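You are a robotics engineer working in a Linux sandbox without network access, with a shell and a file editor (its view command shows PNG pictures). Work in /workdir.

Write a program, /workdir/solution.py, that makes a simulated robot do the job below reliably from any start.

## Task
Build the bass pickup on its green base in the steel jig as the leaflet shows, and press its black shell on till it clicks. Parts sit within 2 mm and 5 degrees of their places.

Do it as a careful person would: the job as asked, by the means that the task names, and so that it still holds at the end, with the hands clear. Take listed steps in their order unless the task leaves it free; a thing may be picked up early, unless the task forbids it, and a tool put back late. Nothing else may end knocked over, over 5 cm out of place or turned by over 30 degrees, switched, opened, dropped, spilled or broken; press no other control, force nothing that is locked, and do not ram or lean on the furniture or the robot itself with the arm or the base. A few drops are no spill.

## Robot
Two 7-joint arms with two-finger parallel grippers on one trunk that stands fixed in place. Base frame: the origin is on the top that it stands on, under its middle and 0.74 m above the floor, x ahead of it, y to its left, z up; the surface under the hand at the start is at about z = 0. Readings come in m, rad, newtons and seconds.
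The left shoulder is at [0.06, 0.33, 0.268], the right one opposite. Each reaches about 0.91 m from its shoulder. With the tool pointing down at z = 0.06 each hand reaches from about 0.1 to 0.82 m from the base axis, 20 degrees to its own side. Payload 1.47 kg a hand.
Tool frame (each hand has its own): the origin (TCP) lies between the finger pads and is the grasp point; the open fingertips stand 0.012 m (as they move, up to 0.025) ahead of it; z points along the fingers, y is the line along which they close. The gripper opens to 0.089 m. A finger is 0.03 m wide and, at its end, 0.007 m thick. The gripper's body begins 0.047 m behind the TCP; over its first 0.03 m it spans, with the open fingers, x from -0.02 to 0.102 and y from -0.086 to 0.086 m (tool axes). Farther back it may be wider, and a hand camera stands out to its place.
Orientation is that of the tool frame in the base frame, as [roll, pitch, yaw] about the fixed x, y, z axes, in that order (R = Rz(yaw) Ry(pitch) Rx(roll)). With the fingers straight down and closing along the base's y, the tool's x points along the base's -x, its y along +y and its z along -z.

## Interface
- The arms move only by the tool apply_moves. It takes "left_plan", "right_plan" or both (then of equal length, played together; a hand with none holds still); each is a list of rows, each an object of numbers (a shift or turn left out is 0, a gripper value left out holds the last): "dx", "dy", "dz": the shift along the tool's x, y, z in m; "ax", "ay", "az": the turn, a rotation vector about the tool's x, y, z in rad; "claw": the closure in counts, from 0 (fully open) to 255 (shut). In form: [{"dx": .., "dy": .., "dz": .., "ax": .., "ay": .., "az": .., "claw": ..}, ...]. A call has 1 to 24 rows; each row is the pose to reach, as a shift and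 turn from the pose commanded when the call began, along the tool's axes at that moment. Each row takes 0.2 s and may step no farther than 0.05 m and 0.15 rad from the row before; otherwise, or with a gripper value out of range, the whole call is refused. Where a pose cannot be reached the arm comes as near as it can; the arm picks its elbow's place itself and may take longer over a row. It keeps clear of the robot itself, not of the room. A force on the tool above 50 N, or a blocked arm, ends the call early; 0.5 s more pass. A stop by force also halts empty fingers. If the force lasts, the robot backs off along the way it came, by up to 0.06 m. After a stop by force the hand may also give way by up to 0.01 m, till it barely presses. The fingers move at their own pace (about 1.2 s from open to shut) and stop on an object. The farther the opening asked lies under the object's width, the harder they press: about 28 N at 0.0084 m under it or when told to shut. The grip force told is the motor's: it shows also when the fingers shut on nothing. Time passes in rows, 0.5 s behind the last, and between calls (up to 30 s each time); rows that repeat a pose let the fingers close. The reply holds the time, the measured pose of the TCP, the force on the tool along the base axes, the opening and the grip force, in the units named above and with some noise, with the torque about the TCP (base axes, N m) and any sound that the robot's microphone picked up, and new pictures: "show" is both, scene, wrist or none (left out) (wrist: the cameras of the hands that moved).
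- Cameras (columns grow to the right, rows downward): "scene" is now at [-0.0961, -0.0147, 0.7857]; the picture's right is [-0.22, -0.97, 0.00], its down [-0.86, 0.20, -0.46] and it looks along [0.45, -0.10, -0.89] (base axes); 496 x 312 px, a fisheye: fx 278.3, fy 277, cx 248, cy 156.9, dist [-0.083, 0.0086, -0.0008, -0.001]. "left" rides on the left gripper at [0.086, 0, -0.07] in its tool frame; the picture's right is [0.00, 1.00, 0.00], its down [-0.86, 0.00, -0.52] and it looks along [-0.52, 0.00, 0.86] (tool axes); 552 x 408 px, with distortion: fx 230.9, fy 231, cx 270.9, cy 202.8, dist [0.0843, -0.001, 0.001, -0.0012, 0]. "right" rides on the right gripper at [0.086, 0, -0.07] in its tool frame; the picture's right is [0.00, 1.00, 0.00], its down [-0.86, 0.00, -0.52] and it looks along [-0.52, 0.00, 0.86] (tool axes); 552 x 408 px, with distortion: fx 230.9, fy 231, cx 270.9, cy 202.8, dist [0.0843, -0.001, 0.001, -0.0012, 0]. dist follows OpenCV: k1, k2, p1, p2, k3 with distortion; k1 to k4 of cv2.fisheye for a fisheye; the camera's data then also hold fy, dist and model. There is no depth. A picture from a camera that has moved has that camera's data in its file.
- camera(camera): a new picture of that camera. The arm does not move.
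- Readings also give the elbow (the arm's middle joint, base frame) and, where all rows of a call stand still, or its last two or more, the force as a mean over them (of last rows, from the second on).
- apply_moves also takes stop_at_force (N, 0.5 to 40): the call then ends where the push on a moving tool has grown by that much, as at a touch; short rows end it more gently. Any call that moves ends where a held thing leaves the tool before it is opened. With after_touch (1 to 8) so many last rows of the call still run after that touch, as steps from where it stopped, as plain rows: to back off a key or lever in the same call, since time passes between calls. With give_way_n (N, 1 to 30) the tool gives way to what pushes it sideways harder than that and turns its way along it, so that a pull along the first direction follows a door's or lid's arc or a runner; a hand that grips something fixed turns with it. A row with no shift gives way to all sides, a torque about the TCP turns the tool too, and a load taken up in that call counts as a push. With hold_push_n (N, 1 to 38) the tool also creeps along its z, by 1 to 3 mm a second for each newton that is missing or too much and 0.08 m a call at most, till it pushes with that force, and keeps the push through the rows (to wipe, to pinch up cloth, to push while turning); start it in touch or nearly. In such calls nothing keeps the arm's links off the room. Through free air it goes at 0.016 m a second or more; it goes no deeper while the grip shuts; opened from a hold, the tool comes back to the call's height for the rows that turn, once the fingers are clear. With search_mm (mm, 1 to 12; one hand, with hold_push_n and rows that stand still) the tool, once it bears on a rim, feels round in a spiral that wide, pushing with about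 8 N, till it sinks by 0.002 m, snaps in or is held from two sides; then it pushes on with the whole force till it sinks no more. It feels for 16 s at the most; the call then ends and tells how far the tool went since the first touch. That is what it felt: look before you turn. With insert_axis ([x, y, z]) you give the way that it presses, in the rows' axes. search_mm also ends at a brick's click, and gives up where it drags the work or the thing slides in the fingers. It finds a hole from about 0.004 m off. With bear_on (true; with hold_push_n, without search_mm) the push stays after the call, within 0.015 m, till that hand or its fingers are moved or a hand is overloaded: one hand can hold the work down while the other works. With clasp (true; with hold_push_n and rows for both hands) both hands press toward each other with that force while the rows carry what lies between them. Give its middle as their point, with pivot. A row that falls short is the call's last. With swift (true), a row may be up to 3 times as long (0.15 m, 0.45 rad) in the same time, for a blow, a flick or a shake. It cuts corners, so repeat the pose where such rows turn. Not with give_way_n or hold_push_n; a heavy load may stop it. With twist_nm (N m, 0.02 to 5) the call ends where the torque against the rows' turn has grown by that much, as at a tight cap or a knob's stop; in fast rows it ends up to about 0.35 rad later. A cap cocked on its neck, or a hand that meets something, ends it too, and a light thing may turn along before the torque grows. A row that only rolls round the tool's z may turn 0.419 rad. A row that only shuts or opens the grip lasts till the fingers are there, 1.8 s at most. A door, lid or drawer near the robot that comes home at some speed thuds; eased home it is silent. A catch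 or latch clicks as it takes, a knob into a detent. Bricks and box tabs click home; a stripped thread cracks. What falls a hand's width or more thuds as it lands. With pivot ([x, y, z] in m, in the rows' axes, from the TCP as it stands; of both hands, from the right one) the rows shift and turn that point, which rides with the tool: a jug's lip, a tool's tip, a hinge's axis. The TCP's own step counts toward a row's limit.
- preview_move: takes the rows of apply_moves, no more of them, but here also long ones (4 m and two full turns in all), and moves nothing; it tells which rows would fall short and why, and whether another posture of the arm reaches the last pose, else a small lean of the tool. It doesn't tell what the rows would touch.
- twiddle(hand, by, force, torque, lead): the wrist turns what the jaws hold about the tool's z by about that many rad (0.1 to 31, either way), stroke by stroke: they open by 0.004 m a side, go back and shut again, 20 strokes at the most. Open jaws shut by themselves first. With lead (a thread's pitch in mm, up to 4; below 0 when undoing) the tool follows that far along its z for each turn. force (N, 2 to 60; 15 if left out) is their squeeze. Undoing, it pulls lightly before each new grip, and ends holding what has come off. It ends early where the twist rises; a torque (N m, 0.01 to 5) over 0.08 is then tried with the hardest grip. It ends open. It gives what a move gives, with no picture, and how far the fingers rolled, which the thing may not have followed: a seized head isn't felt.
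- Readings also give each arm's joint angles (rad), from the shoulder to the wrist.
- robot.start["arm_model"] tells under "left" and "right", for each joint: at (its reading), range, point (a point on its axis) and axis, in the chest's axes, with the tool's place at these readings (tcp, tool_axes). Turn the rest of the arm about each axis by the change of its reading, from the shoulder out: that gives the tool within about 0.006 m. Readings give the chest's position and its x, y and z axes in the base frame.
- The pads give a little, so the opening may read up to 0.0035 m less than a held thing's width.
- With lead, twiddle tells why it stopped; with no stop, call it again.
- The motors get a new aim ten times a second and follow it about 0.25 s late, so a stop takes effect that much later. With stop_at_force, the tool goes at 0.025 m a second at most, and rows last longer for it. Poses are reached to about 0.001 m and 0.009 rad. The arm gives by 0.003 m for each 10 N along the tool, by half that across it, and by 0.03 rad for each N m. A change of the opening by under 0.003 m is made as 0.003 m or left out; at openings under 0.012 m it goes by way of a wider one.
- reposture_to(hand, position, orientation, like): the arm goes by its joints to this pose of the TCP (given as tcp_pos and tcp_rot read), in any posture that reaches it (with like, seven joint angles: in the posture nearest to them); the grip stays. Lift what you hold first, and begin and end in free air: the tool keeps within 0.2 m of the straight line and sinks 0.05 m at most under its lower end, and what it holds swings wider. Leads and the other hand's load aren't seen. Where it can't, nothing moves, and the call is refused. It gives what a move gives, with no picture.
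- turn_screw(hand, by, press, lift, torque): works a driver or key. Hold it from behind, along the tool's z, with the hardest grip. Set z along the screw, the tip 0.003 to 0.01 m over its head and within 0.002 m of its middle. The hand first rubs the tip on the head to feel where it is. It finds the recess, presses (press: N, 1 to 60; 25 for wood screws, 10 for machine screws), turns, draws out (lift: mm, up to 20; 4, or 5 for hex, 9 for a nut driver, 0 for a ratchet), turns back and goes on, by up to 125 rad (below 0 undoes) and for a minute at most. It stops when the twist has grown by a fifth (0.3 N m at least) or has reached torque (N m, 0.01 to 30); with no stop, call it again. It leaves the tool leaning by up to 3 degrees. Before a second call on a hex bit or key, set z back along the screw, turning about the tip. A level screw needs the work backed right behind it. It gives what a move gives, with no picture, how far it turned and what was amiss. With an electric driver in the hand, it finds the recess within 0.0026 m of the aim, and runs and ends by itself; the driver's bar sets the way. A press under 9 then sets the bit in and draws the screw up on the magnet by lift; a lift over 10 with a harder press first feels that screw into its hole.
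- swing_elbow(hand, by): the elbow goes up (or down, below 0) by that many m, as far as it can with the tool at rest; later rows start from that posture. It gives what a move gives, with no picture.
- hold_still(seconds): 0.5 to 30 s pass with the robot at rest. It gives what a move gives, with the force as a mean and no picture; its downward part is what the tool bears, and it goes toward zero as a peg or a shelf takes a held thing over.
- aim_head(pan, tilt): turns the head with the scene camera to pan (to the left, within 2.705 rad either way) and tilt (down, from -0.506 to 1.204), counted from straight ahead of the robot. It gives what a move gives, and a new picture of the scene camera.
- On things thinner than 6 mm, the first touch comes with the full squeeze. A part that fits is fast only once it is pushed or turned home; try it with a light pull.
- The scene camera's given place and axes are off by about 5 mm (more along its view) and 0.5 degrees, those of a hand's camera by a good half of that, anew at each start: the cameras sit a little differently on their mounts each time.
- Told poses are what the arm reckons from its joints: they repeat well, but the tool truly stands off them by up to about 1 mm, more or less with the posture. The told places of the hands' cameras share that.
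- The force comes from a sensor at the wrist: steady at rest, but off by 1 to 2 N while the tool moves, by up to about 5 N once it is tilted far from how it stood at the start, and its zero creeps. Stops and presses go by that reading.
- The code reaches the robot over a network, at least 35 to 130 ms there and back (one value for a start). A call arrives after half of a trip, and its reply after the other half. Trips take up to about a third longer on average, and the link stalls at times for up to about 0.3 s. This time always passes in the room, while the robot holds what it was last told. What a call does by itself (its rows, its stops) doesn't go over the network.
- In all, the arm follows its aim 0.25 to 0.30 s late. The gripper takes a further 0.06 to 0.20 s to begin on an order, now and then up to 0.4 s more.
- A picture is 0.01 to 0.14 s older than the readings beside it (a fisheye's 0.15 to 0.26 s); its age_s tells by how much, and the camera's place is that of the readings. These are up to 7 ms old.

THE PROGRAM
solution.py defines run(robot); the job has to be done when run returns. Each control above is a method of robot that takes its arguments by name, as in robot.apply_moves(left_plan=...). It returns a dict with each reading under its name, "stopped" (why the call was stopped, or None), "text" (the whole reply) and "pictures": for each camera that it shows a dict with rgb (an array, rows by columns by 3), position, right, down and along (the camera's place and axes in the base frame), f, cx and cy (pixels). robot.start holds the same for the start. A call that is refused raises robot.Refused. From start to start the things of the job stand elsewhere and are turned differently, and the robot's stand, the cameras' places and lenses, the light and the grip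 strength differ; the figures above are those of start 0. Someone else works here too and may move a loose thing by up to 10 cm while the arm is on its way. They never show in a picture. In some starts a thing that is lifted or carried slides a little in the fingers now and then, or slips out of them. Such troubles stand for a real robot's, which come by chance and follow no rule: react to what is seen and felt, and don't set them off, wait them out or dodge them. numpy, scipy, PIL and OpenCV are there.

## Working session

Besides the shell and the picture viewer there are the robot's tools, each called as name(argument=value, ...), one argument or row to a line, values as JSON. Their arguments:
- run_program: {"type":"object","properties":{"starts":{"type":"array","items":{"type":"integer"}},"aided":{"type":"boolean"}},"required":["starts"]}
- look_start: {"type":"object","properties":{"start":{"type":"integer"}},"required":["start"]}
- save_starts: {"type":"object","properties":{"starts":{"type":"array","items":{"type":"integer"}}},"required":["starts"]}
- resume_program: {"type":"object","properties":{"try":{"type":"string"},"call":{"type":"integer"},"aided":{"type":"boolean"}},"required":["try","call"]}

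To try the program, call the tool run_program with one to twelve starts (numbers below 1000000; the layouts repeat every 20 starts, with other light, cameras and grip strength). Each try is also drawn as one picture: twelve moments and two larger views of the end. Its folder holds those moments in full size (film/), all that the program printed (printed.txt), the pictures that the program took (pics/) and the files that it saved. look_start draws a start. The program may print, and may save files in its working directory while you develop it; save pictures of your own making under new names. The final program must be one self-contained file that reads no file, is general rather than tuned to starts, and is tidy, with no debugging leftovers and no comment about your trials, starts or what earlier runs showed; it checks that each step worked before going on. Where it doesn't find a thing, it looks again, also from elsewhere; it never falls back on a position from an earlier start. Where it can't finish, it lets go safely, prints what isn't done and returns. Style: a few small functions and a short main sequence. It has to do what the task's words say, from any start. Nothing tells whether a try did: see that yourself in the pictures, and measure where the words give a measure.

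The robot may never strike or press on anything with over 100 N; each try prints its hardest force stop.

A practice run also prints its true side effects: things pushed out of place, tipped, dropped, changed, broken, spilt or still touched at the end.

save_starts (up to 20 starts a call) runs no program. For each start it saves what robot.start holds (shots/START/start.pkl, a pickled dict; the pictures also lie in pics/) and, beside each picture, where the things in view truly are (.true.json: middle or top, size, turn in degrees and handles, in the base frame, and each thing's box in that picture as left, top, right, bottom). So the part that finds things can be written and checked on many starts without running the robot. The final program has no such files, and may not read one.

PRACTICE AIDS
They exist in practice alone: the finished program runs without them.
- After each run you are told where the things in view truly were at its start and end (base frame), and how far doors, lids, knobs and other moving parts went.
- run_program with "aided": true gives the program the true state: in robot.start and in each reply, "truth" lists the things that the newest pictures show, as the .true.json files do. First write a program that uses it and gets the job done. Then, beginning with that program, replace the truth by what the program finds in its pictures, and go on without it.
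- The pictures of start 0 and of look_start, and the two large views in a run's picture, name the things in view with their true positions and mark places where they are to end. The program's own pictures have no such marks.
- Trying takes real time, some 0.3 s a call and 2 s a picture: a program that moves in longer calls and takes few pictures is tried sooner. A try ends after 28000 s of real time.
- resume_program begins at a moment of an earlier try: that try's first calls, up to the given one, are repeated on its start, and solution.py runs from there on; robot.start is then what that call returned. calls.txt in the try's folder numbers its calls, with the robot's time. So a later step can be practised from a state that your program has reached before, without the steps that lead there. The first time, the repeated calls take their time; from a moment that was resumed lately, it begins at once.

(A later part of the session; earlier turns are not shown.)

```bash
cd /workdir; cat src/50_bench.py src/60_grip.py
```

```text
# ---------------------------------------------------------------- finding things

HALF_TURN = np.arange(60) * np.pi / 60
PLATE_TOP = 11.65 * MM
USUAL_LEVELS = ((SHELL, 0), (COIL, 0), (KEEPER, 14 * MM), (FERRITE, 14 * MM), (POLE, 0), (LYING_POLE, 0))


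def fit_jig(views, jig, mount, rough=False):
    """From a guess at the jig's pose and the camera's mount: how well the views can be met, and both as they are then."""
    stages = [(jig_outline(fine=False), (30, 20, 14, 9, 6)), (JIG.outline, (6, 4, 2, 1.5))] if rough else [(JIG.outline, (4, 2, 1.5, 1.5))]
    for outline, reaches in stages:
        corrected = [View(view.lens, mount, FULL_OPENING) for view in views]
        jig, met, change = fit(outline, corrected, jig, [.005, .005, .0001, .002, .002, .05], [.003] * 3 + [.006] * 3, reaches)
        mount = mount + change
    return met, jig, mount


class Bench:
    """Both hands, and what is known of the things on the table."""

    def __init__(self, robot):
        self.robot = robot
        self.hands = right, left = Hand(robot, "right"), Hand(robot, "left")
        right.other, left.other = left, right
        self.fixed, self.things, self.tries = [], [], []
        self.jig = self.low = self.high = self.last_loss = None
        self.room = right.room = left.room = Room()

    def find_jig_and_leaflet(self):
        """Look with the head's camera; if that fails, move the arms out of its way and look again."""
        for pan, tilt in ((0, 1.1), (0, 1.1), (0.3, 1.0), (-0.3, 1.0), (0, 0.9), (0.6, 1.15), (-0.6, 1.15)):
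            view = View(self.robot.aim_head(pan=pan, tilt=tilt)["pictures"]["scene"])
            chart = Chart([view], (0.05, -0.5), (0.75, 0.5), 3 * MM)
            jigs = chart.search(JIG.outline, 0, HALF_TURN - np.pi)
            leaflets = chart.search(leaflet_outline(), 0, np.radians(np.arange(-20, 21)))
            note("scene", [hits[0][0] for hits in (jigs, leaflets) if hits])
            if jigs and leaflets and jigs[0][0] > JIG.least and leaflets[0][0] > 0.42:
                return jigs[0][1], leaflets[0][1]
            for hand in self.hands:
                with contextlib.suppress(Trouble):
                    hand.rise(0.28)
                    self.park(hand)
        raise DeadEnd("the jig and its leaflet were not found")

    def get_bearings(self):
        jig, leaflet = self.find_jig_and_leaflet()
        self.lay_out(jig, leaflet)
        views = self.calibrate(self.hands[0])
        self.lay_out(self.hands[0].jig, shifted(leaflet, (self.hands[0].jig - jig)[:3, 3] * [1, 1, 0]))
        views += self.sweep(self.hands[0]) + self.calibrate(self.hands[1]) + self.sweep(self.hands[1])
        self.things = self.census(Chart(views, self.low, self.high))
        note("stock", [(t.kind.name[:4], t.pose, t.score) for t in self.things])

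    def lay_out(self, jig, leaflet):
        x, y = jig[:2, 3]
        self.jig, self.last_loss, self.fixed = jig, jig[:3, 3], [Thing(JIG, jig)]
        self.room.corner, self.room.leaflets = (x + 0.42, y - 0.57), [leaflet, frame([x + 0.18, y + 0.58, 0])]
        self.low, self.high = np.array([-0.07, y - 0.52]), np.array([x + 0.4, y + 0.5])

    def park(self, hand):
        spot = downward([0.42, -0.36, 0.36], 1.2) if hand.side == "right" else downward([0.2, 0.6, 0.3], -0.5)
        if np.linalg.norm((hand.pose - spot)[:3, 3]) > 0.01:
            hand.travel(spot)

    def overlook(self, hand, turned=0.0, back=0.0):
        """A picture of the jig from close above."""
        yaw = heading(self.jig) + (hand.sense + 1) * np.pi / 2 + turned
        hand.travel(downward(carry(frame(self.jig[:3, 3], yaw), [-back, 0, 0.08]), yaw))
        hand.grip(FULL_OPENING)
        return hand.look()

    def circle(self, hand, turned):
        """Pictures of the jig from three sides."""
        views = []
        for quarters, back in ((2, 0.04), (1, 0.01), (0, 0.04), (0, 0)):
            with contextlib.suppress(Trouble):
                views.append(self.overlook(hand, turned - hand.sense * quarters * np.pi / 2, back))
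        return views

    def calibrate(self, hand):
        """Learn from all round the jig where it stands for this hand and how the camera sits."""
        self.park(hand.other)
        for turned in (0, 0.3, -0.3):
            views = self.circle(hand, turned)
            chart = Chart(views, self.jig[:2, 3] - 0.12, self.jig[:2, 3] + 0.12)
            guesses = chart.search(JIG.outline, 0, heading(self.jig) + np.radians([-3, 0, 3]))[:4]
            fits = [fit_jig(views, guess, np.zeros(6), rough=True) for _, guess in guesses]
            met, jig, mount = max(fits, key=lambda result: result[0], default=(0, None, None))
            if met > 0.42:
                height = hand.touch(carry(jig, [-0.061 * hand.sense, 0, PLATE_TOP]), heading(jig) + np.pi / 2)
                note("  plate", height * 1000, hand.force)
                hand.rise()
                _, hand.jig, hand.mount = fit_jig(views, shifted(jig, height * (abs(height) < 2 * MM) * UP), mount)
                note("jig", hand.side, len(views), hand.jig, _, hand.mount * 1000)
                return [View(view.lens, hand.mount, FULL_OPENING) for view in views]
        raise DeadEnd(f"the {hand.side} hand's camera did not find the jig")

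    def sweep(self, hand):
        """Pictures of this hand's side of the table."""
        x, y = self.jig[:2, 3]
        spots = [(0.16, 0.1), (0.18, 0.29), (x + 0.16, 0.29), (x + 0.15, 0.08)]
        return [view for along, out in spots for view in hand.peer((along, y - hand.sense * out), 0.22, lean=0.35)]

    def census(self, chart, levels=()):
        """The loose things on a chart, at their usual levels and at these; a board, stand or tray is kept as fixed."""
        for kind in (BOARD, STAND, TRAY):
            for score, pose in chart.search(kind.outline, 0, HALF_TURN)[:1]:
                if score > kind.least + 0.15 * any(thing.kind is kind for thing in self.fixed):
                    self.fixed = [thing for thing in self.fixed if thing.kind is not kind] + [Thing(kind, pose, score)]
        hits = [Thing(kind, pose, score) for kind, z in dict.fromkeys([*USUAL_LEVELS, *levels])
                for score, pose in chart.search(kind.outline, z, [0] if kind is POLE else HALF_TURN) if score > kind.least]
        found = []
        for thing in sorted(filter(self.may_lie, hits), key=lambda hit: (hit.kind.small, -self.merit(hit))):
            if not any(map(thing.overlaps, found)) and any(map(thing.has_its_colour, chart.views)):
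                found.append(thing)
        return found

    def merit(self, thing):
        """Of several things seen in one place, the one with the most merit is believed."""
        known = not thing.kind.small and any(map(thing.matches, self.things))
        return thing.score + 0.1 * known - 0.1 * (thing.kind is POLE) - 0.3 * min(self.strain_of(thing), 0.6)

    def may_lie(self, thing):
        """Whether a loose part may have its foot there: on the table, the board or the stand."""
        spot = thing.pose[:3, 3]
        under = [other for other in self.fixed if other.distance(spot, level=True) < MM]
        levels = [height for other in under for height in other.kind.boxes[:, 4]] or [0]
        known = any(other.kind is BOARD for other in self.fixed)
        return (self.on_table(spot) and all(other.kind not in (JIG, TRAY) for other in under)
                and (np.abs(spot[2] - np.array(levels)).min() < 7.5 * MM or not known))

    def on_table(self, spot):
        feet = [np.linalg.norm((spot - hand.chain.shoulder)[:2]) for hand in self.hands]
        return self.room.distance(spot) > 0.005 and min(feet) > 0.08 and spot[1] < self.jig[1, 3] + 0.44

    def revise(self, views, spot, radius, levels):
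        """Put what the views show round a spot in place of what was thought to lie there."""
        found = self.census(Chart(views, spot[:2] - radius - 0.05, spot[:2] + radius + 0.05), levels)
        found = [new for new in found if np.linalg.norm((new.pose[:3, 3] - spot)[:2]) < radius
                 and not (new.kind.small and any(new.overlaps(old) for old in self.things if not old.kind.small))]
        self.things = found + [old for old in self.things if not any(new.overlaps(old) for new in found)]
        return found

    def look_round(self, hand, spot, kinds):
        """Look for things round a spot, and for those of these kinds wherever they may have fallen.
        A keeper bar on its edge passes for one that lies flat."""
        hand.rise()
        levels = [(kind, z) for kind in kinds for z in (0, 7 * MM) if kind is not FALLEN[KEEPER]]
        self.revise(hand.peer(spot, 0.2, lean=0.35), spot, 0.14, levels)

    def tour(self, kinds):
        """Look all over the table, from the last loss outward, and then again from other places."""
        for shift in (0, 0.085):
            x, y = np.meshgrid(*(np.arange(low + 0.09 + shift, high, 0.17) for low, high in zip(self.low, self.high)))
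            spots = filter(self.on_table, np.c_[x.ravel(), y.ravel(), 0 * x.ravel()])
            for spot in sorted(spots, key=lambda spot: np.linalg.norm(spot - self.last_loss)):
                hand = self.hands[int(spot[1] > 0)]
                self.park(hand.other)
                yield self.look_round(hand, spot, kinds)

    def candidates(self, kinds):
        """Things of these kinds, the plainest first and each twice at most; when none is left, more are sought.
        A small one that has often been tried in vain may be a mere glint, so it waits till more has been searched."""
        def due(thing):
            wait = thing.kind.small * min(5 * (len(self.tried_on(thing)) - 2), 20)
            return thing.kind in kinds and sum(map(thing.matches, offered)) < 2 and looks >= wait

        offered = []
        for looks, _ in enumerate(itertools.chain([None], self.tour(kinds))):
            while things := list(filter(due, self.things)):
                offered.append(max(things, key=lambda thing: thing.score - 0.2 * len(self.tried_on(thing))))
                yield offered[-1]

    def tried_on(self, thing):
        """The hands and grips that have been tried on a thing where it lies now."""
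        return [(hand, grip) for other, hand, grip in self.tries if thing.matches(other)]

    def others(self, thing):
        return [other for other in self.fixed + self.things if other is not thing]

    def forget(self, thing):
        self.things = [other for other in self.things if other is not thing]

    def strain(self, kind, middles, axes):
        """For each of these places of a part: how far it is from resting on the table and the fixed things, from 0 up."""
        points = kind.inside @ axes.mT + middles[:, None]
        solids = [thing for thing in self.fixed if thing.distance(middles, level=True).min() < 0.05]
        gaps = np.min([thing.distance(points) for thing in solids] + [points[..., 2]], 0)
        afloat = gaps.reshape(len(middles), 2, -1).min(2).max(1) - 0.14 * kind.size[2] - MM
        return 1.5 * np.clip(-gaps / (2 * MM), 0, 1).mean(1) + 40 * np.maximum(afloat, 0)

    def strain_of(self, thing):
        return self.strain(thing.kind, thing.middle()[None], thing.pose[None, :3, :3])[0]

    def free_spots(self, near):
        """Spots on the table with room round them, the near ones first."""
        x, y = np.meshgrid(np.arange(0.16, 0.5, 0.025), self.jig[1, 3] + np.arange(-0.35, 0.3, 0.025))
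        spots = np.c_[x.ravel(), y.ravel(), 0 * x.ravel()]
        gaps = [thing.distance(spots, level=True) for thing in self.fixed + self.things]
        gaps += [np.linalg.norm((spots - hand.chain.shoulder)[:, :2], axis=1) - 0.14 for hand in self.hands]
        room = np.minimum(np.min(gaps + [self.room.distance(spots) - 0.04], 0), 0.09)
        return spots[np.argsort(0.1 * np.linalg.norm(spots - near, axis=1) - room)]


# ---------------------------------------------------------------- picking up

PLAY = 0.012
NARROW = 0.015  # beside a part under this width, the fingers might catch a pin or a pole piece too
STEEP = 1.2  # leaning this far, the hand can take a lying pole piece so as to set it on its end
TIPPED = frame(4 * MM * UP, axes=turn([0.8, 0, 0]))  # let go like this, a coil that stood on its edge falls flat


class Grip(collections.namedtuple("Grip", "turned offset lean shallow")):
    """A way to hold a thing: turned from its length, offset from its middle, leaning, and by a share less deep."""

    def width(self, kind):
        return kind.size[1] if kind is POLE else np.abs([np.sin(self.turned), np.cos(self.turned)]) @ kind.size[:2]

    def opening(self, kind):
        return self.width(kind) + PLAY * (1 - self.shallow)

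    def room(self, kind):
        """Points on the hand and in the space that its fingertips close through, in the tool frame."""
        width, opening = self.width(kind), self.opening(kind)
        shut = itertools.product(np.linspace(-15, 15, 13) * MM, np.linspace(width * (width > NARROW), opening, 6), (-.5, .5))
        return np.r_[finger_points(opening), BODY, [(x, side * gap, tip_reach(width)) for x, gap, side in shut]]

    def pose(self, thing, short=0.0):
        """The tool's pose for this grip, or so far short of it; the hand rolls with a shell that lies aslant."""
        kind, tool = thing.kind, downward([0, 0, 0], heading(thing.pose) + self.turned, self.lean)
        contact = [-0.008 * np.sign(self.lean), 0, tip_reach(self.width(kind))]
        spot = carry(thing.pose, turn(self.turned * UP) @ [self.offset, 0, kind.size[2] / 2])
        roll = turn(thing.pose[:3, 0] * np.arcsin(thing.pose[2, 1]) * (kind is SHELL))
        _, slant, upright = roll[:, 2] @ thing.pose[:3, :3]
        lower_edge = (upright * kind.size[2] - abs(slant) * kind.size[1]) / 2
        depth = kind.depth * (1 - self.shallow) - 0.007 * abs(np.sin(self.lean))
        return frame(spot, axes=roll) @ shifted(tool, (lower_edge - depth + short) * UP - carry(tool, contact))


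def grips(kind):
    """The ways to hold a thing of this kind, and what each costs."""
    along, across = [(0, 0), (np.pi, 0)], [(np.pi / 2, 9), (-np.pi / 2, 9)]
    short = [(0, 0, 0), (.005, 0, .5), (-.005, 0, .5), (.009, 0, 1), (-.009, 0, 1), (.014, 0, 3), (-.014, 0, 3),
             (0, -.3, 3), (0, .3, 5), (0, .6, 6)]
    long = [(share * kind.size[0], lean, 5 * abs(share) + 8 * abs(lean) + 2 * (lean > 0))
            for share in (0, .12, -.12, .24, -.24, .35, -.35) for lean in (0, -.25, .25, .5, .7)]
    if kind is POLE:
        ways = [([(turned, 0) for turned in np.arange(0, 2 * np.pi, np.pi / 12)], short)]
    elif kind is LYING_POLE:
        ways = [(along + across + [(turned + askew, 8) for turned, _ in along for askew in (-0.5, 0.5)], short)]
    else:
        ways = [(along, long), (across * bool(kind.size[0] + PLAY < FULL_OPENING), [(0, 0, 0), (.005, .3, 1), (.005, .6, 2)])]
    if kind in UPRIGHT:
        yield from ((Grip(turned, 0, STEEP, 0), -12) for turned, _ in (along if kind.small else across))
    for turns, holds in ways:
        for (turned, a), (offset, lean, b), (shallow, c) in itertools.product(turns, holds, ((0, 0), (.3, 5), (.5, 9))):
            yield Grip(turned, offset, lean, shallow), a + b + c


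def ranked_grips(bench, hands, thing):
    """Hands and grips for a thing, first those that keep well clear of all else and have not been tried on it."""
    others = [other for other in bench.others(thing) if other.distance(thing.middle(), level=True) < 0.15]
    tried, queue = bench.tried_on(thing), []
    for grip, cost in grips(thing.kind):
        points = carry(grip.pose(thing), grip.room(thing.kind))
        gap = min([1] + [other.distance(points).min() for other in others])
        for hand in hands if gap > -1.5 * MM else ():
            again = sum(1 + 2 * (grip.turned == old.turned) + (grip == old) * (20 if grip.lean == STEEP else 2)
                        for user, old in tried if user is hand)
            queue.append((cost + again + 400 * max(0.008 - gap, 0) + 4000 * max(MM - gap, 0) + 0.3, len(queue), False, hand, grip))
    heapq.heapify(queue)
    while queue:
        cost, number, weighed, hand, grip = heapq.heappop(queue)
        if weighed:
            yield hand, grip
            continue
        pose = grip.pose(thing)
        for effort in hand.options(shifted(pose, CLEAR * UP), grip.opening(thing.kind), pose)[1][:1]:
            reach = np.linalg.norm(pose[:2, 3] - hand.chain.shoulder[:2])
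            heapq.heappush(queue, (cost - 0.3 + effort + 3 * abs(reach - 0.35), number, True, hand, grip))


def held(hand, thing, grip):
    """The thing in the tool's frame, squared up between the pads; the opening tells which way up it is."""
    local = Thing(thing.kind, np.linalg.inv(hand.pose) @ thing.pose)
    kind, up, across = thing.kind, unit(local.pose[:3, 2] * [1, 0, 1]), np.array([0, -1, 0])
    by_ends = hand.opening > kind.size[1] + 5 * MM
    if grip.lean == STEEP:
        kind, up = UPRIGHT[kind], np.cross(up, across)
    elif not by_ends:
        kind = min(kind, FALLEN.get(kind, UPRIGHT.get(kind, kind)), key=lambda form: abs(form.size[1] - hand.opening))
    axes = np.c_[np.cross(across, up), across, up] @ turn(by_ends * np.pi / 2 * UP)
    return Thing(kind, frame(local.middle() * [1, 0, 1] - up * kind.size[2] / 2, axes=axes))
```

```bash
cd /workdir; cat src/65_pick.py src/68_watch.py src/70_build.py
```

```text
def close_looks(hand, spot, yaw):
    """Two looks at a spot, at different slants, as bright steel may mirror the dark hand."""
    yield hand.peer(spot, 0.15, [yaw]) or hand.peer(spot, 0.15) or hand.peer(spot, 0.22, lean=0.35)
    yield hand.peer(spot, 0.18, lean=0.35)


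def close_in(bench, kinds):
    """Go to a thing of these kinds and see it from above; gives the hand, the thing and the view."""
    for thing in bench.candidates(kinds):
        spot = thing.pose[:3, 3]
        for hand, grip in itertools.islice(ranked_grips(bench, bench.hands, thing), 1):
            bench.park(hand.other)
            for views in close_looks(hand, spot, heading(thing.pose) + grip.turned):
                for new in filter(thing.matches, bench.revise(views, spot, 0.06, [(thing.kind, spot[2])])):
                    return hand, new, views
            print(f"the {thing.kind.name} is no longer at {spot.round(3)}")
            bench.forget(thing)
            bench.look_round(hand, spot, kinds)
    raise DeadEnd(f"no {kinds[0].name} was found within reach")


def hover(bench, hand, thing):
    """Bring the open fingers close over a thing; gives the grip that they are set for."""
    for _, grip in itertools.islice(ranked_grips(bench, [hand], thing), 6):
        note("pick", thing.kind.name, hand.side, thing.pose, thing.score, np.degrees(grip.turned), grip.shallow, grip.offset * 1000, grip.lean)
        bench.tries.append((copy.copy(thing), hand, grip))
        pose = grip.pose(thing)
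        hand.rise()
        hand.grip(grip.opening(thing.kind))
        with contextlib.suppress(Trouble):
            hand.travel(shifted(pose, CLEAR * UP), pose)
            if hand.reaches(pose):
                hand.move(grip.pose(thing, 0.022), pace=0.005, stop_at_force=4)
                return grip
    raise Trouble(f"the {hand.side} hand cannot get at the {thing.kind.name}")


def locate(bench, thing, views):
    """Fit a thing to the views, lying flat or else, if others bear it, higher, lower or tilted; tells if it is there."""
    def trial(pose, spread):
        pose, met, _ = fit(kind.outline, views, pose, np.array(spread))
        met = min(met, fit(kind.outline, views[-1:], pose, np.array(spread) / 4, reaches=(2,))[1])
        return met - bench.strain_of(Thing(kind, pose)), met, pose

    kind, turning = thing.kind, .0001 if thing.kind is POLE else .05
    trials = [trial(thing.pose, [.003, .003, .00005 if kind in (FERRITE, LYING_POLE) else .001, .002, .002, turning])]
    if (trials[0][0] < 0.5 or len(bench.tried_on(thing)) > 1) and any(map(thing.overlaps, bench.others(thing))):
        sight = views[0].camera[:3, 3] - thing.middle()
        rolls, pitches = (0, -.25, .25)[:1 + 2 * (kind in (COIL, SHELL))], (0, -.15, .15, -.33, .33)[:1 if kind.small else 5]
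        for rise, roll, pitch in itertools.product(np.arange(-12, 13, 4) * MM, rolls, pitches):
            start = stepped(shifted(thing.pose, rise * sight / sight[2]), np.r_[0, 0, 0, roll, pitch, 0])
            if Thing(kind, start).corners()[:, 2].min() > -4 * MM:
                score, met, pose = trial(start, [.003, .003, .002, .1 * (len(rolls) > 1), .1 * (len(pitches) > 1), turning])
                trials.append((score - 0.08, met, pose))
    _, met, thing.pose = max(trials, key=lambda result: result[0])
    note("  fit", thing.pose, met, len(trials), true=(kind, thing.pose))
    return met > 0.15 or kind is LYING_POLE


def aim_at(bench, hand, thing, views):
    """Hover over a thing that the views show and find just how it lies; gives the grip."""
    for _ in range(2):
        grip, guess = hover(bench, hand, thing), thing.pose
        if not locate(bench, thing, views + [hand.look()]):
            raise Trouble(f"the {thing.kind.name} is no longer under the hand")
        if abs(thing.pose[2, 3] - guess[2, 3]) < 3 * MM and abs(tilt(thing.pose) - tilt(guess)) < 0.1:
            break
    return grip


def take(hand, thing, grip, deeper=0.0):
    """Lower the fingers round a thing, shut them and lift it."""
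    pose = grip.pose(thing)
    hand.move(grip.pose(thing, 0.018))
    touched = hand.move(grip.pose(thing, -deeper), pace=0.004, stop_at_force=4)
    hand.look()
    note("  down", (hand.pose - pose)[:3, 3] * 1000, hand.force, bool(hand.reply["stopped"]))
    if (hand.pose - pose)[2, 3] > deeper + min(thing.kind.depth * (1 - grip.shallow) - MM, 5 * MM):
        raise Trouble(f"the fingers met something beside the {thing.kind.name}")
    if touched:
        hand.move(shifted(hand.aim, 0.3 * MM * UP))
    hand.grip(0)
    if hand.opening < 5 * MM:
        raise Trouble(f"the fingers missed the {thing.kind.name}")
    if thing.kind.size[1] < NARROW and np.abs(thing.kind.size - hand.opening).min() > 2 * MM:
        raise Trouble(f"the fingers are not shut on the {thing.kind.name} alone")
    hand.load = held(hand, thing, grip)
    hand.rise()


def resting_place(bench, hand):
    """The load as it would lie on a free part of the table, fit to be taken up again, and the tool's pose for that."""
    def roomy(pose):
        return any(hand.options(shifted(pose, CLEAR * UP), hand.opening, pose)[1] < limit)

    points = np.r_[finger_points(hand.opening + PLAY), BODY]
    stance = TIPPED if hand.load.kind is FALLEN[COIL] else np.eye(4)
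    yaws = heading(hand.pose @ hand.load.pose) + np.radians([0, 45, -45, 90, -90, 135, -135, 180])
    for limit, spot, yaw in itertools.product((2.65, 4), bench.free_spots(hand.pose[:3, 3])[:80:4], yaws):
        rest = Thing(hand.load.kind, frame(spot, yaw) @ stance)
        pose = rest.pose @ np.linalg.inv(hand.load.pose)
        gap = min(other.distance(np.r_[carry(pose, points), rest.corners()]).min() for other in bench.others(rest))
        if gap > 0.01 and not bench.tried_on(rest) and roomy(pose):
            for _, grip in itertools.islice(ranked_grips(bench, [hand], rest), 1):
                if grip.lean == STEEP * (rest.kind in UPRIGHT) and roomy(grip.pose(rest)):
                    return rest, pose
    raise Trouble(f"there is no room to put the {hand.load.kind.name} down")


def put_down(bench, hand):
    """Set the held thing on a free part of the table."""
    for _ in range(4):
        hand.rise()
        rest, pose = resting_place(bench, hand)
        with contextlib.suppress(Trouble):
            hand.travel(shifted(pose, (CLEAR + 0.01) * UP), pose)
            hand.move(shifted(pose, -8 * MM * UP), pace=3 * MM, stop_at_force=3)
            note("  put", rest.pose, (hand.pose - pose)[:3, 3] * 1000, hand.force, hand.opening * 1000)
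            if carry(hand.pose, hand.extremes())[:, 2].min() < 13 * MM:
                hand.release(PLAY)
                bench.last_loss = rest.pose[:3, 3]
                return bench.things.append(rest)
        bench.fixed.append(Thing(OBSTACLE, rest.pose))
    raise Trouble(f"the {hand.load.kind.name} could not be put down")


def pick(bench, kinds):
    """Take up a thing of the first of these kinds, setting it straight first if need be; gives the hand that holds it."""
    for _ in range(5):
        hand, thing, views = close_in(bench, kinds)
        bench.forget(thing)
        bench.last_loss = thing.pose[:3, 3]
        deeper = 3 * MM * min(len(bench.tried_on(thing)), 3) * (thing.pose[2, 3] > 3 * MM)
        grip = aim_at(bench, hand, thing, views)
        take(hand, thing, grip, deeper)
        square = tilt(thing.pose) < 0.06 and grip.lean <= 0 and abs(hand.opening - kinds[0].size[1]) < 1.2 * MM
        if square and not deeper and hand.load.kind is kinds[0]:
            return hand
        put_down(bench, hand)
    raise Trouble(f"the {kinds[0].name} does not come to lie straight")


def drag(hand, stray):
    """Slide a part on the jig lengthwise outward, under the fingertips."""
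    along = stray.pose[:3, 0]
    outward = along * [1, 1, 0] * np.sign(along @ ((stray.middle() - hand.jig[:3, 3]) * [1, 1, 0] + 0.1 * UP))
    if abs(hand.touch(stray.top(), heading(stray.pose) % np.pi)) < 5 * MM:
        hand.move(shifted(hand.aim, 0.6 * stray.kind.size[0] * outward), pace=2 * MM, hold_push_n=4, stop_at_force=12)
        hand.aim = hand.pose
    hand.rise()


def clear_away(bench, stray):
    """Take a part that has fallen on the jig off it; shift it if the fingers cannot get hold of it."""
    hand, _ = next(ranked_grips(bench, bench.hands, stray), (None, None))
    if hand and len(bench.tried_on(stray)) % 3 < 2:
        bench.park(hand.other)
        take(hand, stray, hover(bench, hand, stray), deeper=2 * MM)
        put_down(bench, hand)
    else:
        bench.tries.append((stray, None, None))
        drag(bench.hands[0], stray)


# ---------------------------------------------------------------- watching the jig

STATIONS = ((0, 0.04), (-np.pi / 2, 0.01), (-np.pi, 0.04))  # the right hand's turn and its step back from the jig's middle
CHANGED = np.array([0.15, 0.06, 0.06, 1], np.float32)  # changes of the tones that tell of another thing


def difference(before, now, jig):
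    """A view like the later one whose only tone is how surely each pixel has changed, leaving out shadows on colour."""
    marks = carry(jig, list(itertools.product((-.058, .058), (-.02, .02), [PLATE_TOP])))
    warp = cv2.getPerspectiveTransform(*(view.project(marks + 0.008 * UP).astype(np.float32) for view in (before, now)))
    old = cv2.warpPerspective(before.tones, warp, now.rgb.shape[1::-1], borderValue=[np.nan] * 4)
    new, near = now.tones - np.nanmedian(now.tones - old, (0, 1)), np.ones((3, 3))
    rise, fall = np.clip([new - cv2.dilate(old, near), cv2.erode(old, near) - new], 0, 1)
    steel = np.nanmedian(before.sample(before.project(marks[None])), (0, 1))
    fall[..., LIGHT] *= np.abs(new - steel)[..., [GREEN, WARM]].sum(-1) < 0.09
    view = copy.copy(now)
    view.tones = cv2.GaussianBlur(np.clip((np.maximum(rise, fall) / CHANGED).max(-1) - 0.4, 0, 1), (0, 0), 1)
    return view


class Watch:
    """Tells what has come onto the jig since its pictures were last kept."""

    def __init__(self, bench):
        self.bench, self.hand = bench, bench.hands[0]
        self.kept, self.views, self.changes = {}, {}, []

    def look(self):
        self.bench.park(self.hand.other)
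        self.views = {}
        for station in STATIONS:
            with contextlib.suppress(Trouble):
                self.views[station] = self.bench.overlook(self.hand, *station)
        if not self.views:
            raise DeadEnd("the jig cannot be seen")
        self.changes = [difference(self.kept[at], view, self.hand.jig) for at, view in self.views.items() if at in self.kept]

    def keep(self):
        self.kept = self.views

    def changed(self, points):
        """For each view and each row of points: the share of them at which it has changed."""
        shares = np.array([view.sample(view.project(points)) for view in self.changes])
        return np.where(np.isnan(shares), 0.3, shares).mean(-1)

    def shows(self, thing):
        """How surely a thing's top has come to be where it is said to be."""
        top = np.array(list(itertools.product(np.linspace(-.3, .3, 9), np.linspace(-.3, .3, 5), [1]))) * thing.kind.size
        return self.changed(carry(thing.pose, top)[None]).mean()

    def fits(self, thing):
        """The share of a thing's edges that are seen just where it is said to be."""
        spread = [.001, .001, .001, .02, .02, .01]
        return fit(thing.kind.outline, list(self.views.values()), thing.pose, spread, reaches=(4, 2, 1.5))[1]

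    def rate(self, kind, trials):
        """How much of the change a part would explain at each of these places and turns, from 1 down.
        Of a standing pole piece only the top shows, as its side mirrors what is round it."""
        middles, axes = trials[:, :3], Rotation.from_euler("xyz", trials[:, 3:]).as_matrix()
        sights = [unit(view.camera[:3, 3] - middles) for view in self.changes]
        faces, shown = kind.size.prod() / kind.size, kind.inside
        areas = np.array([np.abs(np.einsum("nab,na->nb", axes, sight)) @ faces for sight in sights]) / faces[2]
        if kind is POLE:
            areas, shown = 0.7, shown * [0.8, 0.9, 0] + UP * kind.size[2] / 2
        gain = areas * (self.changed(shown @ axes.mT + middles[:, None]) - 0.3)
        return gain.mean(0) - self.bench.strain(kind, middles, axes)

    def explain(self, kind):
        """A part of this kind, lying anyhow on or by the jig, that best explains the change."""
        chance = np.random.default_rng(0)
        reach = JIG.size[1::-1] / 2 + kind.size[0] / 2
        ranges = np.array([*reach, .028, 0.8 * (kind in (COIL, SHELL)), {POLE: 0, LYING_POLE: 1.2}.get(kind, 0.6), np.pi])
        middle = np.r_[self.hand.jig[:2, 3], 0.03, 0, 0, 0]
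        trials = middle + chance.uniform(-1, 1, (10000, 6)) * ranges
        for spread in np.geomspace(0.25, 0.015, 16):
            scores = self.rate(kind, trials)
            best = trials[np.argsort(-scores)[:80]]
            steps = chance.normal(0, spread, (1000, 6)) * [.04, .04, .03, 1, 1.5, 2]
            trials = np.r_[best, np.clip(chance.choice(best, 1000) + steps, middle - ranges, middle + ranges)]
        pose = frame(best[0, :3], axes=Rotation.from_euler("xyz", best[0, 3:]).as_matrix())
        guess = Thing(kind, pose @ frame(-UP * kind.size[2] / 2), scores.max())
        return self.settle(guess) if kind in (COIL, SHELL) else guess

    def settle(self, guess):
        """A coil or shell as its outline shows it, near a guess; the guess itself if no new outline fits there."""
        views, spread = list(self.views.values()), [.005, .005, .005, .2, .2, .1]
        starts = [stepped(guess.pose, np.r_[0, 0, rise, roll, 0, 0]) for rise in (-.008, 0, .008) for roll in (-.3, 0, .3)]
        fits = [fit(guess.kind.outline, views, start, spread, reaches=(20, 14, 9, 6, 4, 2, 1.5)) for start in starts]
        pose, met, _ = max(fits, key=lambda result: result[1])
        thing = Thing(guess.kind, pose, guess.score)
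        return thing if met > 0.55 and self.shows(thing) > 0.5 else guess

    def stray(self, kind):
        """A part of this kind that has fallen on the jig, if there is one."""
        for _ in range(3):
            stray = max(map(self.explain, (POLE, LYING_POLE) if kind is POLE else [kind]), key=lambda thing: thing.score)
            note("  stray", stray.kind.name, stray.pose, stray.score, true=(stray.kind, stray.pose))
            if stray.score < (0.2 if kind is POLE else 0.3):
                return None
            if stray.overlaps(self.bench.fixed[0]) and len(self.bench.tried_on(stray)) < 6:
                return stray
            for view in self.changes:
                view.hide(stray.corners(2 * MM))
        return None


# ---------------------------------------------------------------- building

class Step:
    """A part's place on the base, the height at which it meets its guide, and that of what is under the fingers; in mm."""

    def __init__(self, kind, place, rim, floor):
        self.kind, self.place, self.rim, self.floor = kind, np.array(place) * MM, rim * MM, floor * MM


STEPS = [Step(KEEPER, (0, -12, 14.5), 17.5, 17.5), Step(KEEPER, (0, 12, 14.5), 17.5, 17.5),
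         Step(FERRITE, (0, 0, 14.5), 17.5, 21.5),
         Step(COIL, (0, -12, 21.5), 34, 21.5), Step(COIL, (0, 12, 21.5), 34, 21.5),
         *(Step(POLE, (x, y, 21.5), 33.5, 33.5) for x in (-28.5, -9.5, 9.5, 28.5) for y in (-12, 12)),
         Step(SHELL, (0, 0, 14.5), 38, 14.5)]
SHELL_SPAN = 0.038  # at this opening the fingertips bear on the shell beside its holes


class Work:
    """The pickup so far, and how its base lies in the jig."""

    def __init__(self):
        self.done, self.play = [], np.eye(4)

    def left(self):
        return [step for step in STEPS if step not in self.done]

    def floor(self, step):
        """The height of what is under the fingers as they put a part in."""
        return step.floor + COIL.size[2] * (step.kind is COIL and self.done[-1].kind is COIL)

    def outline(self):
        outline = base_outline(bare=not self.done)
        for step in STEPS:
            if step.kind is COIL:
                outline.join(*(COIL.outline, step.place) if step in self.done else [pins_outline(step.place[1] / MM)])
        return outline

    def measure(self, hand, views):
        base, met, _ = fit(self.outline(), views, hand.jig @ self.play, [.001, .001, .0001, .0001, .0001, .01], reaches=(4, 2, 1.5))
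        note("  base", np.linalg.inv(hand.jig) @ base, met, true=(JIG, base))
        if met > 0.25:
            self.play = np.linalg.inv(hand.jig) @ base

    def seated(self, hand, step):
        """The step's part where it belongs, as this hand reckons and facing the way that it works."""
        return Thing(step.kind, hand.jig @ self.play @ frame(step.place, (hand.sense + 1) * np.pi / 2))


def measure_load(hand, view):
    load = hand.load
    pose, met, _ = fit(load.kind.over_base, [view], hand.pose @ load.pose, [.002, .0002, .001, .002, .03, .005])
    note("  load", np.linalg.inv(hand.pose @ load.pose) @ pose, met, true=(load.kind, hand.pose @ load.pose))
    if met > 0.35:
        load.pose = np.linalg.inv(hand.pose) @ pose
    elif met < 0.2 and load.kind in (COIL, SHELL):
        raise Trouble(f"the {load.kind.name} has shifted in the fingers")


def insert(hand, work, step):
    """Carry the held part over its place, lower it in and let go."""
    def tool(height):
        return shifted(work.seated(hand, step).pose @ np.linalg.inv(hand.load.pose), (height - step.place[2]) * UP)

    def foot():
        return (np.linalg.inv(hand.jig) @ hand.pose @ hand.load.pose)[2, 3]

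    hand.travel(tool(CLEAR), tool(step.place[2]))
    view = hand.look()
    measure_load(hand, view)
    view.hide(Thing(step.kind, hand.pose @ hand.load.pose).corners(MM))
    work.measure(hand, [view])
    above = step.rim + 2.5 * MM
    hand.move(shifted(tool(above), (hand.aim - hand.pose)[:3, 3] / 2), pace=0.005, stop_at_force=4)
    for _ in range(4):
        hand.look()
        miss = (tool(above) - hand.pose)[:3, 3] * [1, 1, 0]
        note("  miss", miss * 1000, true=(step.kind, work.seated(hand, step).pose))
        if np.abs(miss).max() < 0.55 * MM:
            break
        hand.move(shifted(hand.aim, 0.8 * miss))
    tips = carry(np.linalg.inv(hand.load.pose), finger_points(hand.opening))[:, 2].min()
    lowest = max(step.place[2], work.floor(step) - tips)
    hand.move(shifted(hand.aim, (lowest - 3 * MM - foot()) * UP), pace=1.5 * MM, stop_at_force=4)
    note("  in", foot() * 1000, lowest * 1000, hand.force, bool(hand.reply["stopped"]))
    if foot() > lowest + 1.5 * MM:
        hand.move(hand.aim, rest=2, hold_push_n=8, search_mm=3, insert_axis=(-hand.aim[2, :3]).tolist())
        hand.aim = hand.pose
        note("  search", foot() * 1000, (hand.pose - tool(above))[:2, 3] * 1000, hand.force, (hand.reply["stopped"] or "")[:60])
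    if foot() > lowest + np.clip((step.rim - lowest) / 2, 2.5 * MM, 6 * MM):
        raise Trouble(f"the {step.kind.name} does not go in")
    hand.release(7 * MM)


def feel(hand, part, opening=0.0, force=4):
    """How far above its place the top of a part is felt."""
    return hand.touch(part.top(), heading(part.pose), opening, force)


def accept(bench, watch, work, kind):
    """See and feel whether a new part of this kind is in a seat, and rub it in if it nearly is."""
    hand = watch.hand
    for rubbed, size in enumerate((3, 5, 2, 7, 0)):
        leeway = (2.5 if kind is SHELL else 0.8) * MM + 0.15 * MM * rubbed
        watch.look()
        step = max((step for step in work.left() if step.kind is kind), key=lambda step: watch.shows(work.seated(hand, step)))
        part = work.seated(hand, step)
        note("  shows", STEPS.index(step), watch.shows(part), true=(kind, part.pose))
        if watch.shows(part) < 0.5 or kind is SHELL and tilt(watch.settle(part).pose) > 0.17:
            return False
        height = feel(hand, part)
        if leeway < height < 4 * MM and size:
            hand.wiggle(size * MM)
        hand.rise()
        if -2 * MM < height <= leeway and (kind is not COIL or watch.fits(part) > 0.35):
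            work.done.append(step)
            bench.fixed.append(part)
            work.measure(hand, list(watch.views.values()))
            watch.keep()
            return True
        if not leeway < height < 4 * MM:
            break
    watch.look()
    return False


def let_go(bench):
    """Set down what the working hand still holds, on a free spot or else where it is, and lift the hand clear."""
    hand = min(bench.hands, key=lambda hand: hand.pose[2, 3])
    with contextlib.suppress(Trouble, Slip):
        if hand.load:
            put_down(bench, hand)
    with contextlib.suppress(Slip):
        if hand.load:
            hand.move(shifted(hand.aim, -hand.pose[2, 3] * UP), pace=0.005, stop_at_force=3)
    bench.last_loss = hand.pose[:3, 3] * [1, 1, 0]
    hand.release(PLAY)


def add_part(bench, watch, work):
    """Put the next part in; whatever goes wrong, see what became of it and go on from there."""
    step, stray = work.left()[0], None
    kinds = (step.kind, FALLEN[step.kind]) if step.kind in FALLEN else (step.kind,)
    note("STEP", STEPS.index(step), step.kind.name, state=(bench, work))
    for _ in range(20):
        try:
            if stray:
                clear_away(bench, stray)
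            else:
                insert(pick(bench, kinds), work, step)
        except (Trouble, Slip) as trouble:
            print(trouble)
            let_go(bench)
            note("  lost", look=bench, kind=step.kind)
        if accept(bench, watch, work, step.kind):
            return
        stray = watch.stray(step.kind)
        if not stray:
            hand = bench.hands[int(bench.last_loss[1] > 0)]
            bench.park(hand.other)
            bench.look_round(hand, bench.last_loss, kinds)
    raise DeadEnd(f"the {step.kind.name} could not be put in")


def press_shell(bench, work):
    """Press the shell down till it has clicked and stays down."""
    hand = bench.hands[0]
    shell = work.seated(hand, STEPS[-1])
    loose = feel(hand, shell, SHELL_SPAN)
    for force in (24, 30, 36):
        hand.rise()
        feel(hand, shell, SHELL_SPAN, force)
        hand.rise()
        height = feel(hand, shell, SHELL_SPAN)
        if height < (max(0.9 * MM, loose - 0.6 * MM) if hand.clicked or hand.other.clicked else 0.4 * MM):
            return hand.rise()
    raise DeadEnd("the shell did not click")


def run(robot):
    bench, work = Bench(robot), Work()
    watch = Watch(bench)
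    try:
        bench.get_bearings()
        watch.look()
        watch.keep()
        while work.left():
            add_part(bench, watch, work)
        press_shell(bench, work)
    except (DeadEnd, Trouble, Slip) as trouble:
        print(f"{trouble}; not done:", *(step.kind.name + "," for step in work.left()), "pressing the shell home")
        let_go(bench)
    for hand in bench.hands:
        with contextlib.suppress(Trouble):
            bench.park(hand)
```

```bash
cd /workdir; cat mk.sh; cat dev/log.py; cat dev/torture.py; ls runs | tail -30
```

```text
#!/bin/bash
# mk.sh [extra dev files] -> development build;  mk.sh final -> clean build
cd /workdir
if [ "$1" = final ]; then cat src/*.py | grep -v '^ *note(' > solution.py; else cat src/*.py "$@" dev/log.py > solution.py; fi
python -m py_compile solution.py && wc -l solution.py


import pickle, sys, time
LOG = open("log.txt", "w"); TRUTH = {"now": [], "n": 0, "seen": set()}
NAMES = {"jig": "pickup base", "keeper bar": "keeper", "ferrite bar": "ferrite", "coil": "coil", "pole piece": "pole p", "shell": "shell"}
def fmt(v):
    if isinstance(v, np.ndarray) and v.shape == (4, 4):
        e = np.degrees(Rotation.from_matrix(v[:3, :3]).as_euler("xyz"))
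        return "<%.1f %.1f %.1f|%.1f %.1f %.1f>" % (*(v[:3, 3] * 1000), *e)
    if isinstance(v, np.ndarray): return "[" + " ".join("%.1f" % x for x in v.ravel()) + "]"
    if isinstance(v, (float, np.floating)): return "%.2f" % v
    if isinstance(v, (list, tuple)): return "(" + " ".join(fmt(x) for x in v) + ")"
    return str(v).replace("\n", " / ")
KINDS = {k.name: k for k in list(globals().values()) if isinstance(k, Kind)}
def save_state(bench, work):
    pack = lambda things: [(t.kind.name, t.pose, t.score) for t in things]
    pickle.dump(dict(hands=[(h.jig, h.mount, h.bias) for h in bench.hands], fixed=pack(bench.fixed), things=pack(bench.things), jig=bench.jig,
                     leaflet=bench.room.leaflets[0], done=[STEPS.index(s) for s in work.done], play=work.play), open("state_%d.pkl" % TRUTH["n"], "wb"))
def load_state(robot, path):
    S = pickle.load(open(path, "rb")); bench, work = Bench(robot), Work()
    for h, (jig, mount, bias) in zip(bench.hands, S["hands"]):
        h.jig, h.mount, h.bias = jig, mount, bias; h.read(robot.start); h.aim = h.pose
    bench.lay_out(S["jig"], S["leaflet"])
    bench.fixed, bench.things = ([Thing(KINDS[k], p, s) for k, p, s in S[n]] for n in ("fixed", "things"))
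    work.done, work.play = [STEPS[i] for i in S["done"]], S["play"]
    return bench, work
def note(*a, true=None, look=None, kind=None, state=None):
    if state: save_state(*state)
    s = " ".join(fmt(v) for v in a)
    if true is not None:
        T = [t for t in TRUTH["now"] if NAMES.get(true[0].name, "pole p") in t["name"]]
        if T:
            t = min(T, key=lambda t: np.linalg.norm(np.array(t["centre"][:2]) - true[1][:2, 3]))
            d = true[1][:3, :3].T @ (np.r_[t["centre"][:2], t["foot_top_z"][0]] - true[1][:3, 3]) * 1000
            s += " TRUE %s yaw %.0f tilt %s" % (fmt(d), (t["yaw"] - np.degrees(heading(true[1])) + 90) % 180 - 90, t.get("tilt"))
    if look is not None:
        seen = {}
        for c in ("left", "right", "scene"):
            look.robot.camera(camera=c)
            for t in TRUTH["now"]:
                if NAMES.get(kind.name, "pole p") in t["name"]: seen[tuple(t["centre"])] = t
        s += " " + str([(t["centre"], t["foot_top_z"][0], t["yaw"], t["tilt"]) for t in seen.values() if t["tilt"] > 1 or not kind.small or tuple(t["centre"]) not in TRUTH["seen"] and abs(t["centre"][2] - 0.03) > 0.0015])
    print("%d %s" % (TRUTH["n"], s), file=LOG, flush=True)
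_print = print
def print(*a, **k):
    _print(*a, **k)
    if "file" not in k: _print("%d !!" % TRUTH["n"], *a, file=LOG, flush=True)
_run = run
def run(robot):
    PICS = []
    def wrap(name):
        f = getattr(robot, name)
        def g(**k):
            try: r = f(**k)
            except robot.Refused as e:
                note("  REFUSED", name, str(e)[:120]); raise
            TRUTH["n"] += 1
            if r.get("pictures"):
                TRUTH["now"] = r.get("truth", [])
                if TRUTH["n"] < 60: TRUTH["seen"] |= {tuple(t["centre"]) for t in TRUTH["now"]}
                PICS.append((TRUTH["n"], {c: {a: b for a, b in p.items() if a != "rgb"} for c, p in r["pictures"].items()}, TRUTH["now"]))
            if name != "preview_move" and (r.get("stopped") and "stop_at_force" not in k and "search_mm" not in k and "left the tool" not in r["stopped"] or "out of reach" in r["text"]):
                side = k.get("hand") or ("left" if "left_plan" in k else "right")
                note("  STOP", name, side, np.array(r[side + "_tcp_pos"]) * 1000, r[side + "_joint angles"], (r["stopped"] or "out of reach")[:110])
            for l in r["text"].split("\n"):
                if "heard" in l: note("  HEARD", name, l)
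            return r
        setattr(robot, name, g)
    for name in ("camera", "aim_head", "apply_moves", "reposture_to", "hold_still", "preview_move"): wrap(name)
    try: _run(robot)
    finally:
        pickle.dump(PICS, open("truth.pkl", "wb")); _print("calls", TRUTH["n"], "pics", len(PICS), "cpu", round(time.process_time()))
_insert = insert
RNG = np.random.default_rng(int(__import__("time").time() * 1000) % 100000)
DROPS = collections.Counter()
CHANCE = {"keeper bar": .7, "ferrite bar": .8, "coil": .8, "pole piece": 0.3, "shell": 1}
def insert(hand, work, step):
    DROPS[step] += 1
    if DROPS[step] == 1 and RNG.random() < CHANCE[step.kind.name]:
        where = RNG.choice(["lift", "way", "near", "over", "low"], p=[.0, .05, .45, .3, .2])
        pose = shifted(work.seated(hand, step).pose @ np.linalg.inv(hand.load.pose), (CLEAR - step.place[2]) * UP)
        way = (hand.pose - pose)[:3, 3]
        if where in ("way", "near"):
            s = RNG.random() if where == "way" else min(1, RNG.uniform(0.003, .045) / np.linalg.norm(way))
            pose = frame(pose[:3, 3] + s * way, axes=turn(s * wrapped(heading(hand.pose) - heading(pose)) * UP) @ pose[:3, :3])
        if where != "lift": hand.travel(pose)
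        if where == "low": hand.move(shifted(pose, (step.rim + .004 - CLEAR) * RNG.uniform(.4, 1) * UP))
        note("DROP", where, np.linalg.inv(hand.jig) @ hand.pose @ hand.load.pose)
        hand.load = None
        hand.grip(hand.opening + 0.008)
        raise Slip("dropped on purpose")
    _insert(hand, work, step)
049_start159
050_start157
051_start157
052_start159
053_start158
053_start160
053_start161
053_start162
053_start163
053_start164
053_start165
053_start166
053_start167
053_start168
053_start169
053_start170
054_start167
055_start100
055_start101
055_start102
055_start103
055_start104
055_start105
055_start106
055_start107
055_start108
055_start109
055_start110
055_start111
056_start106
```

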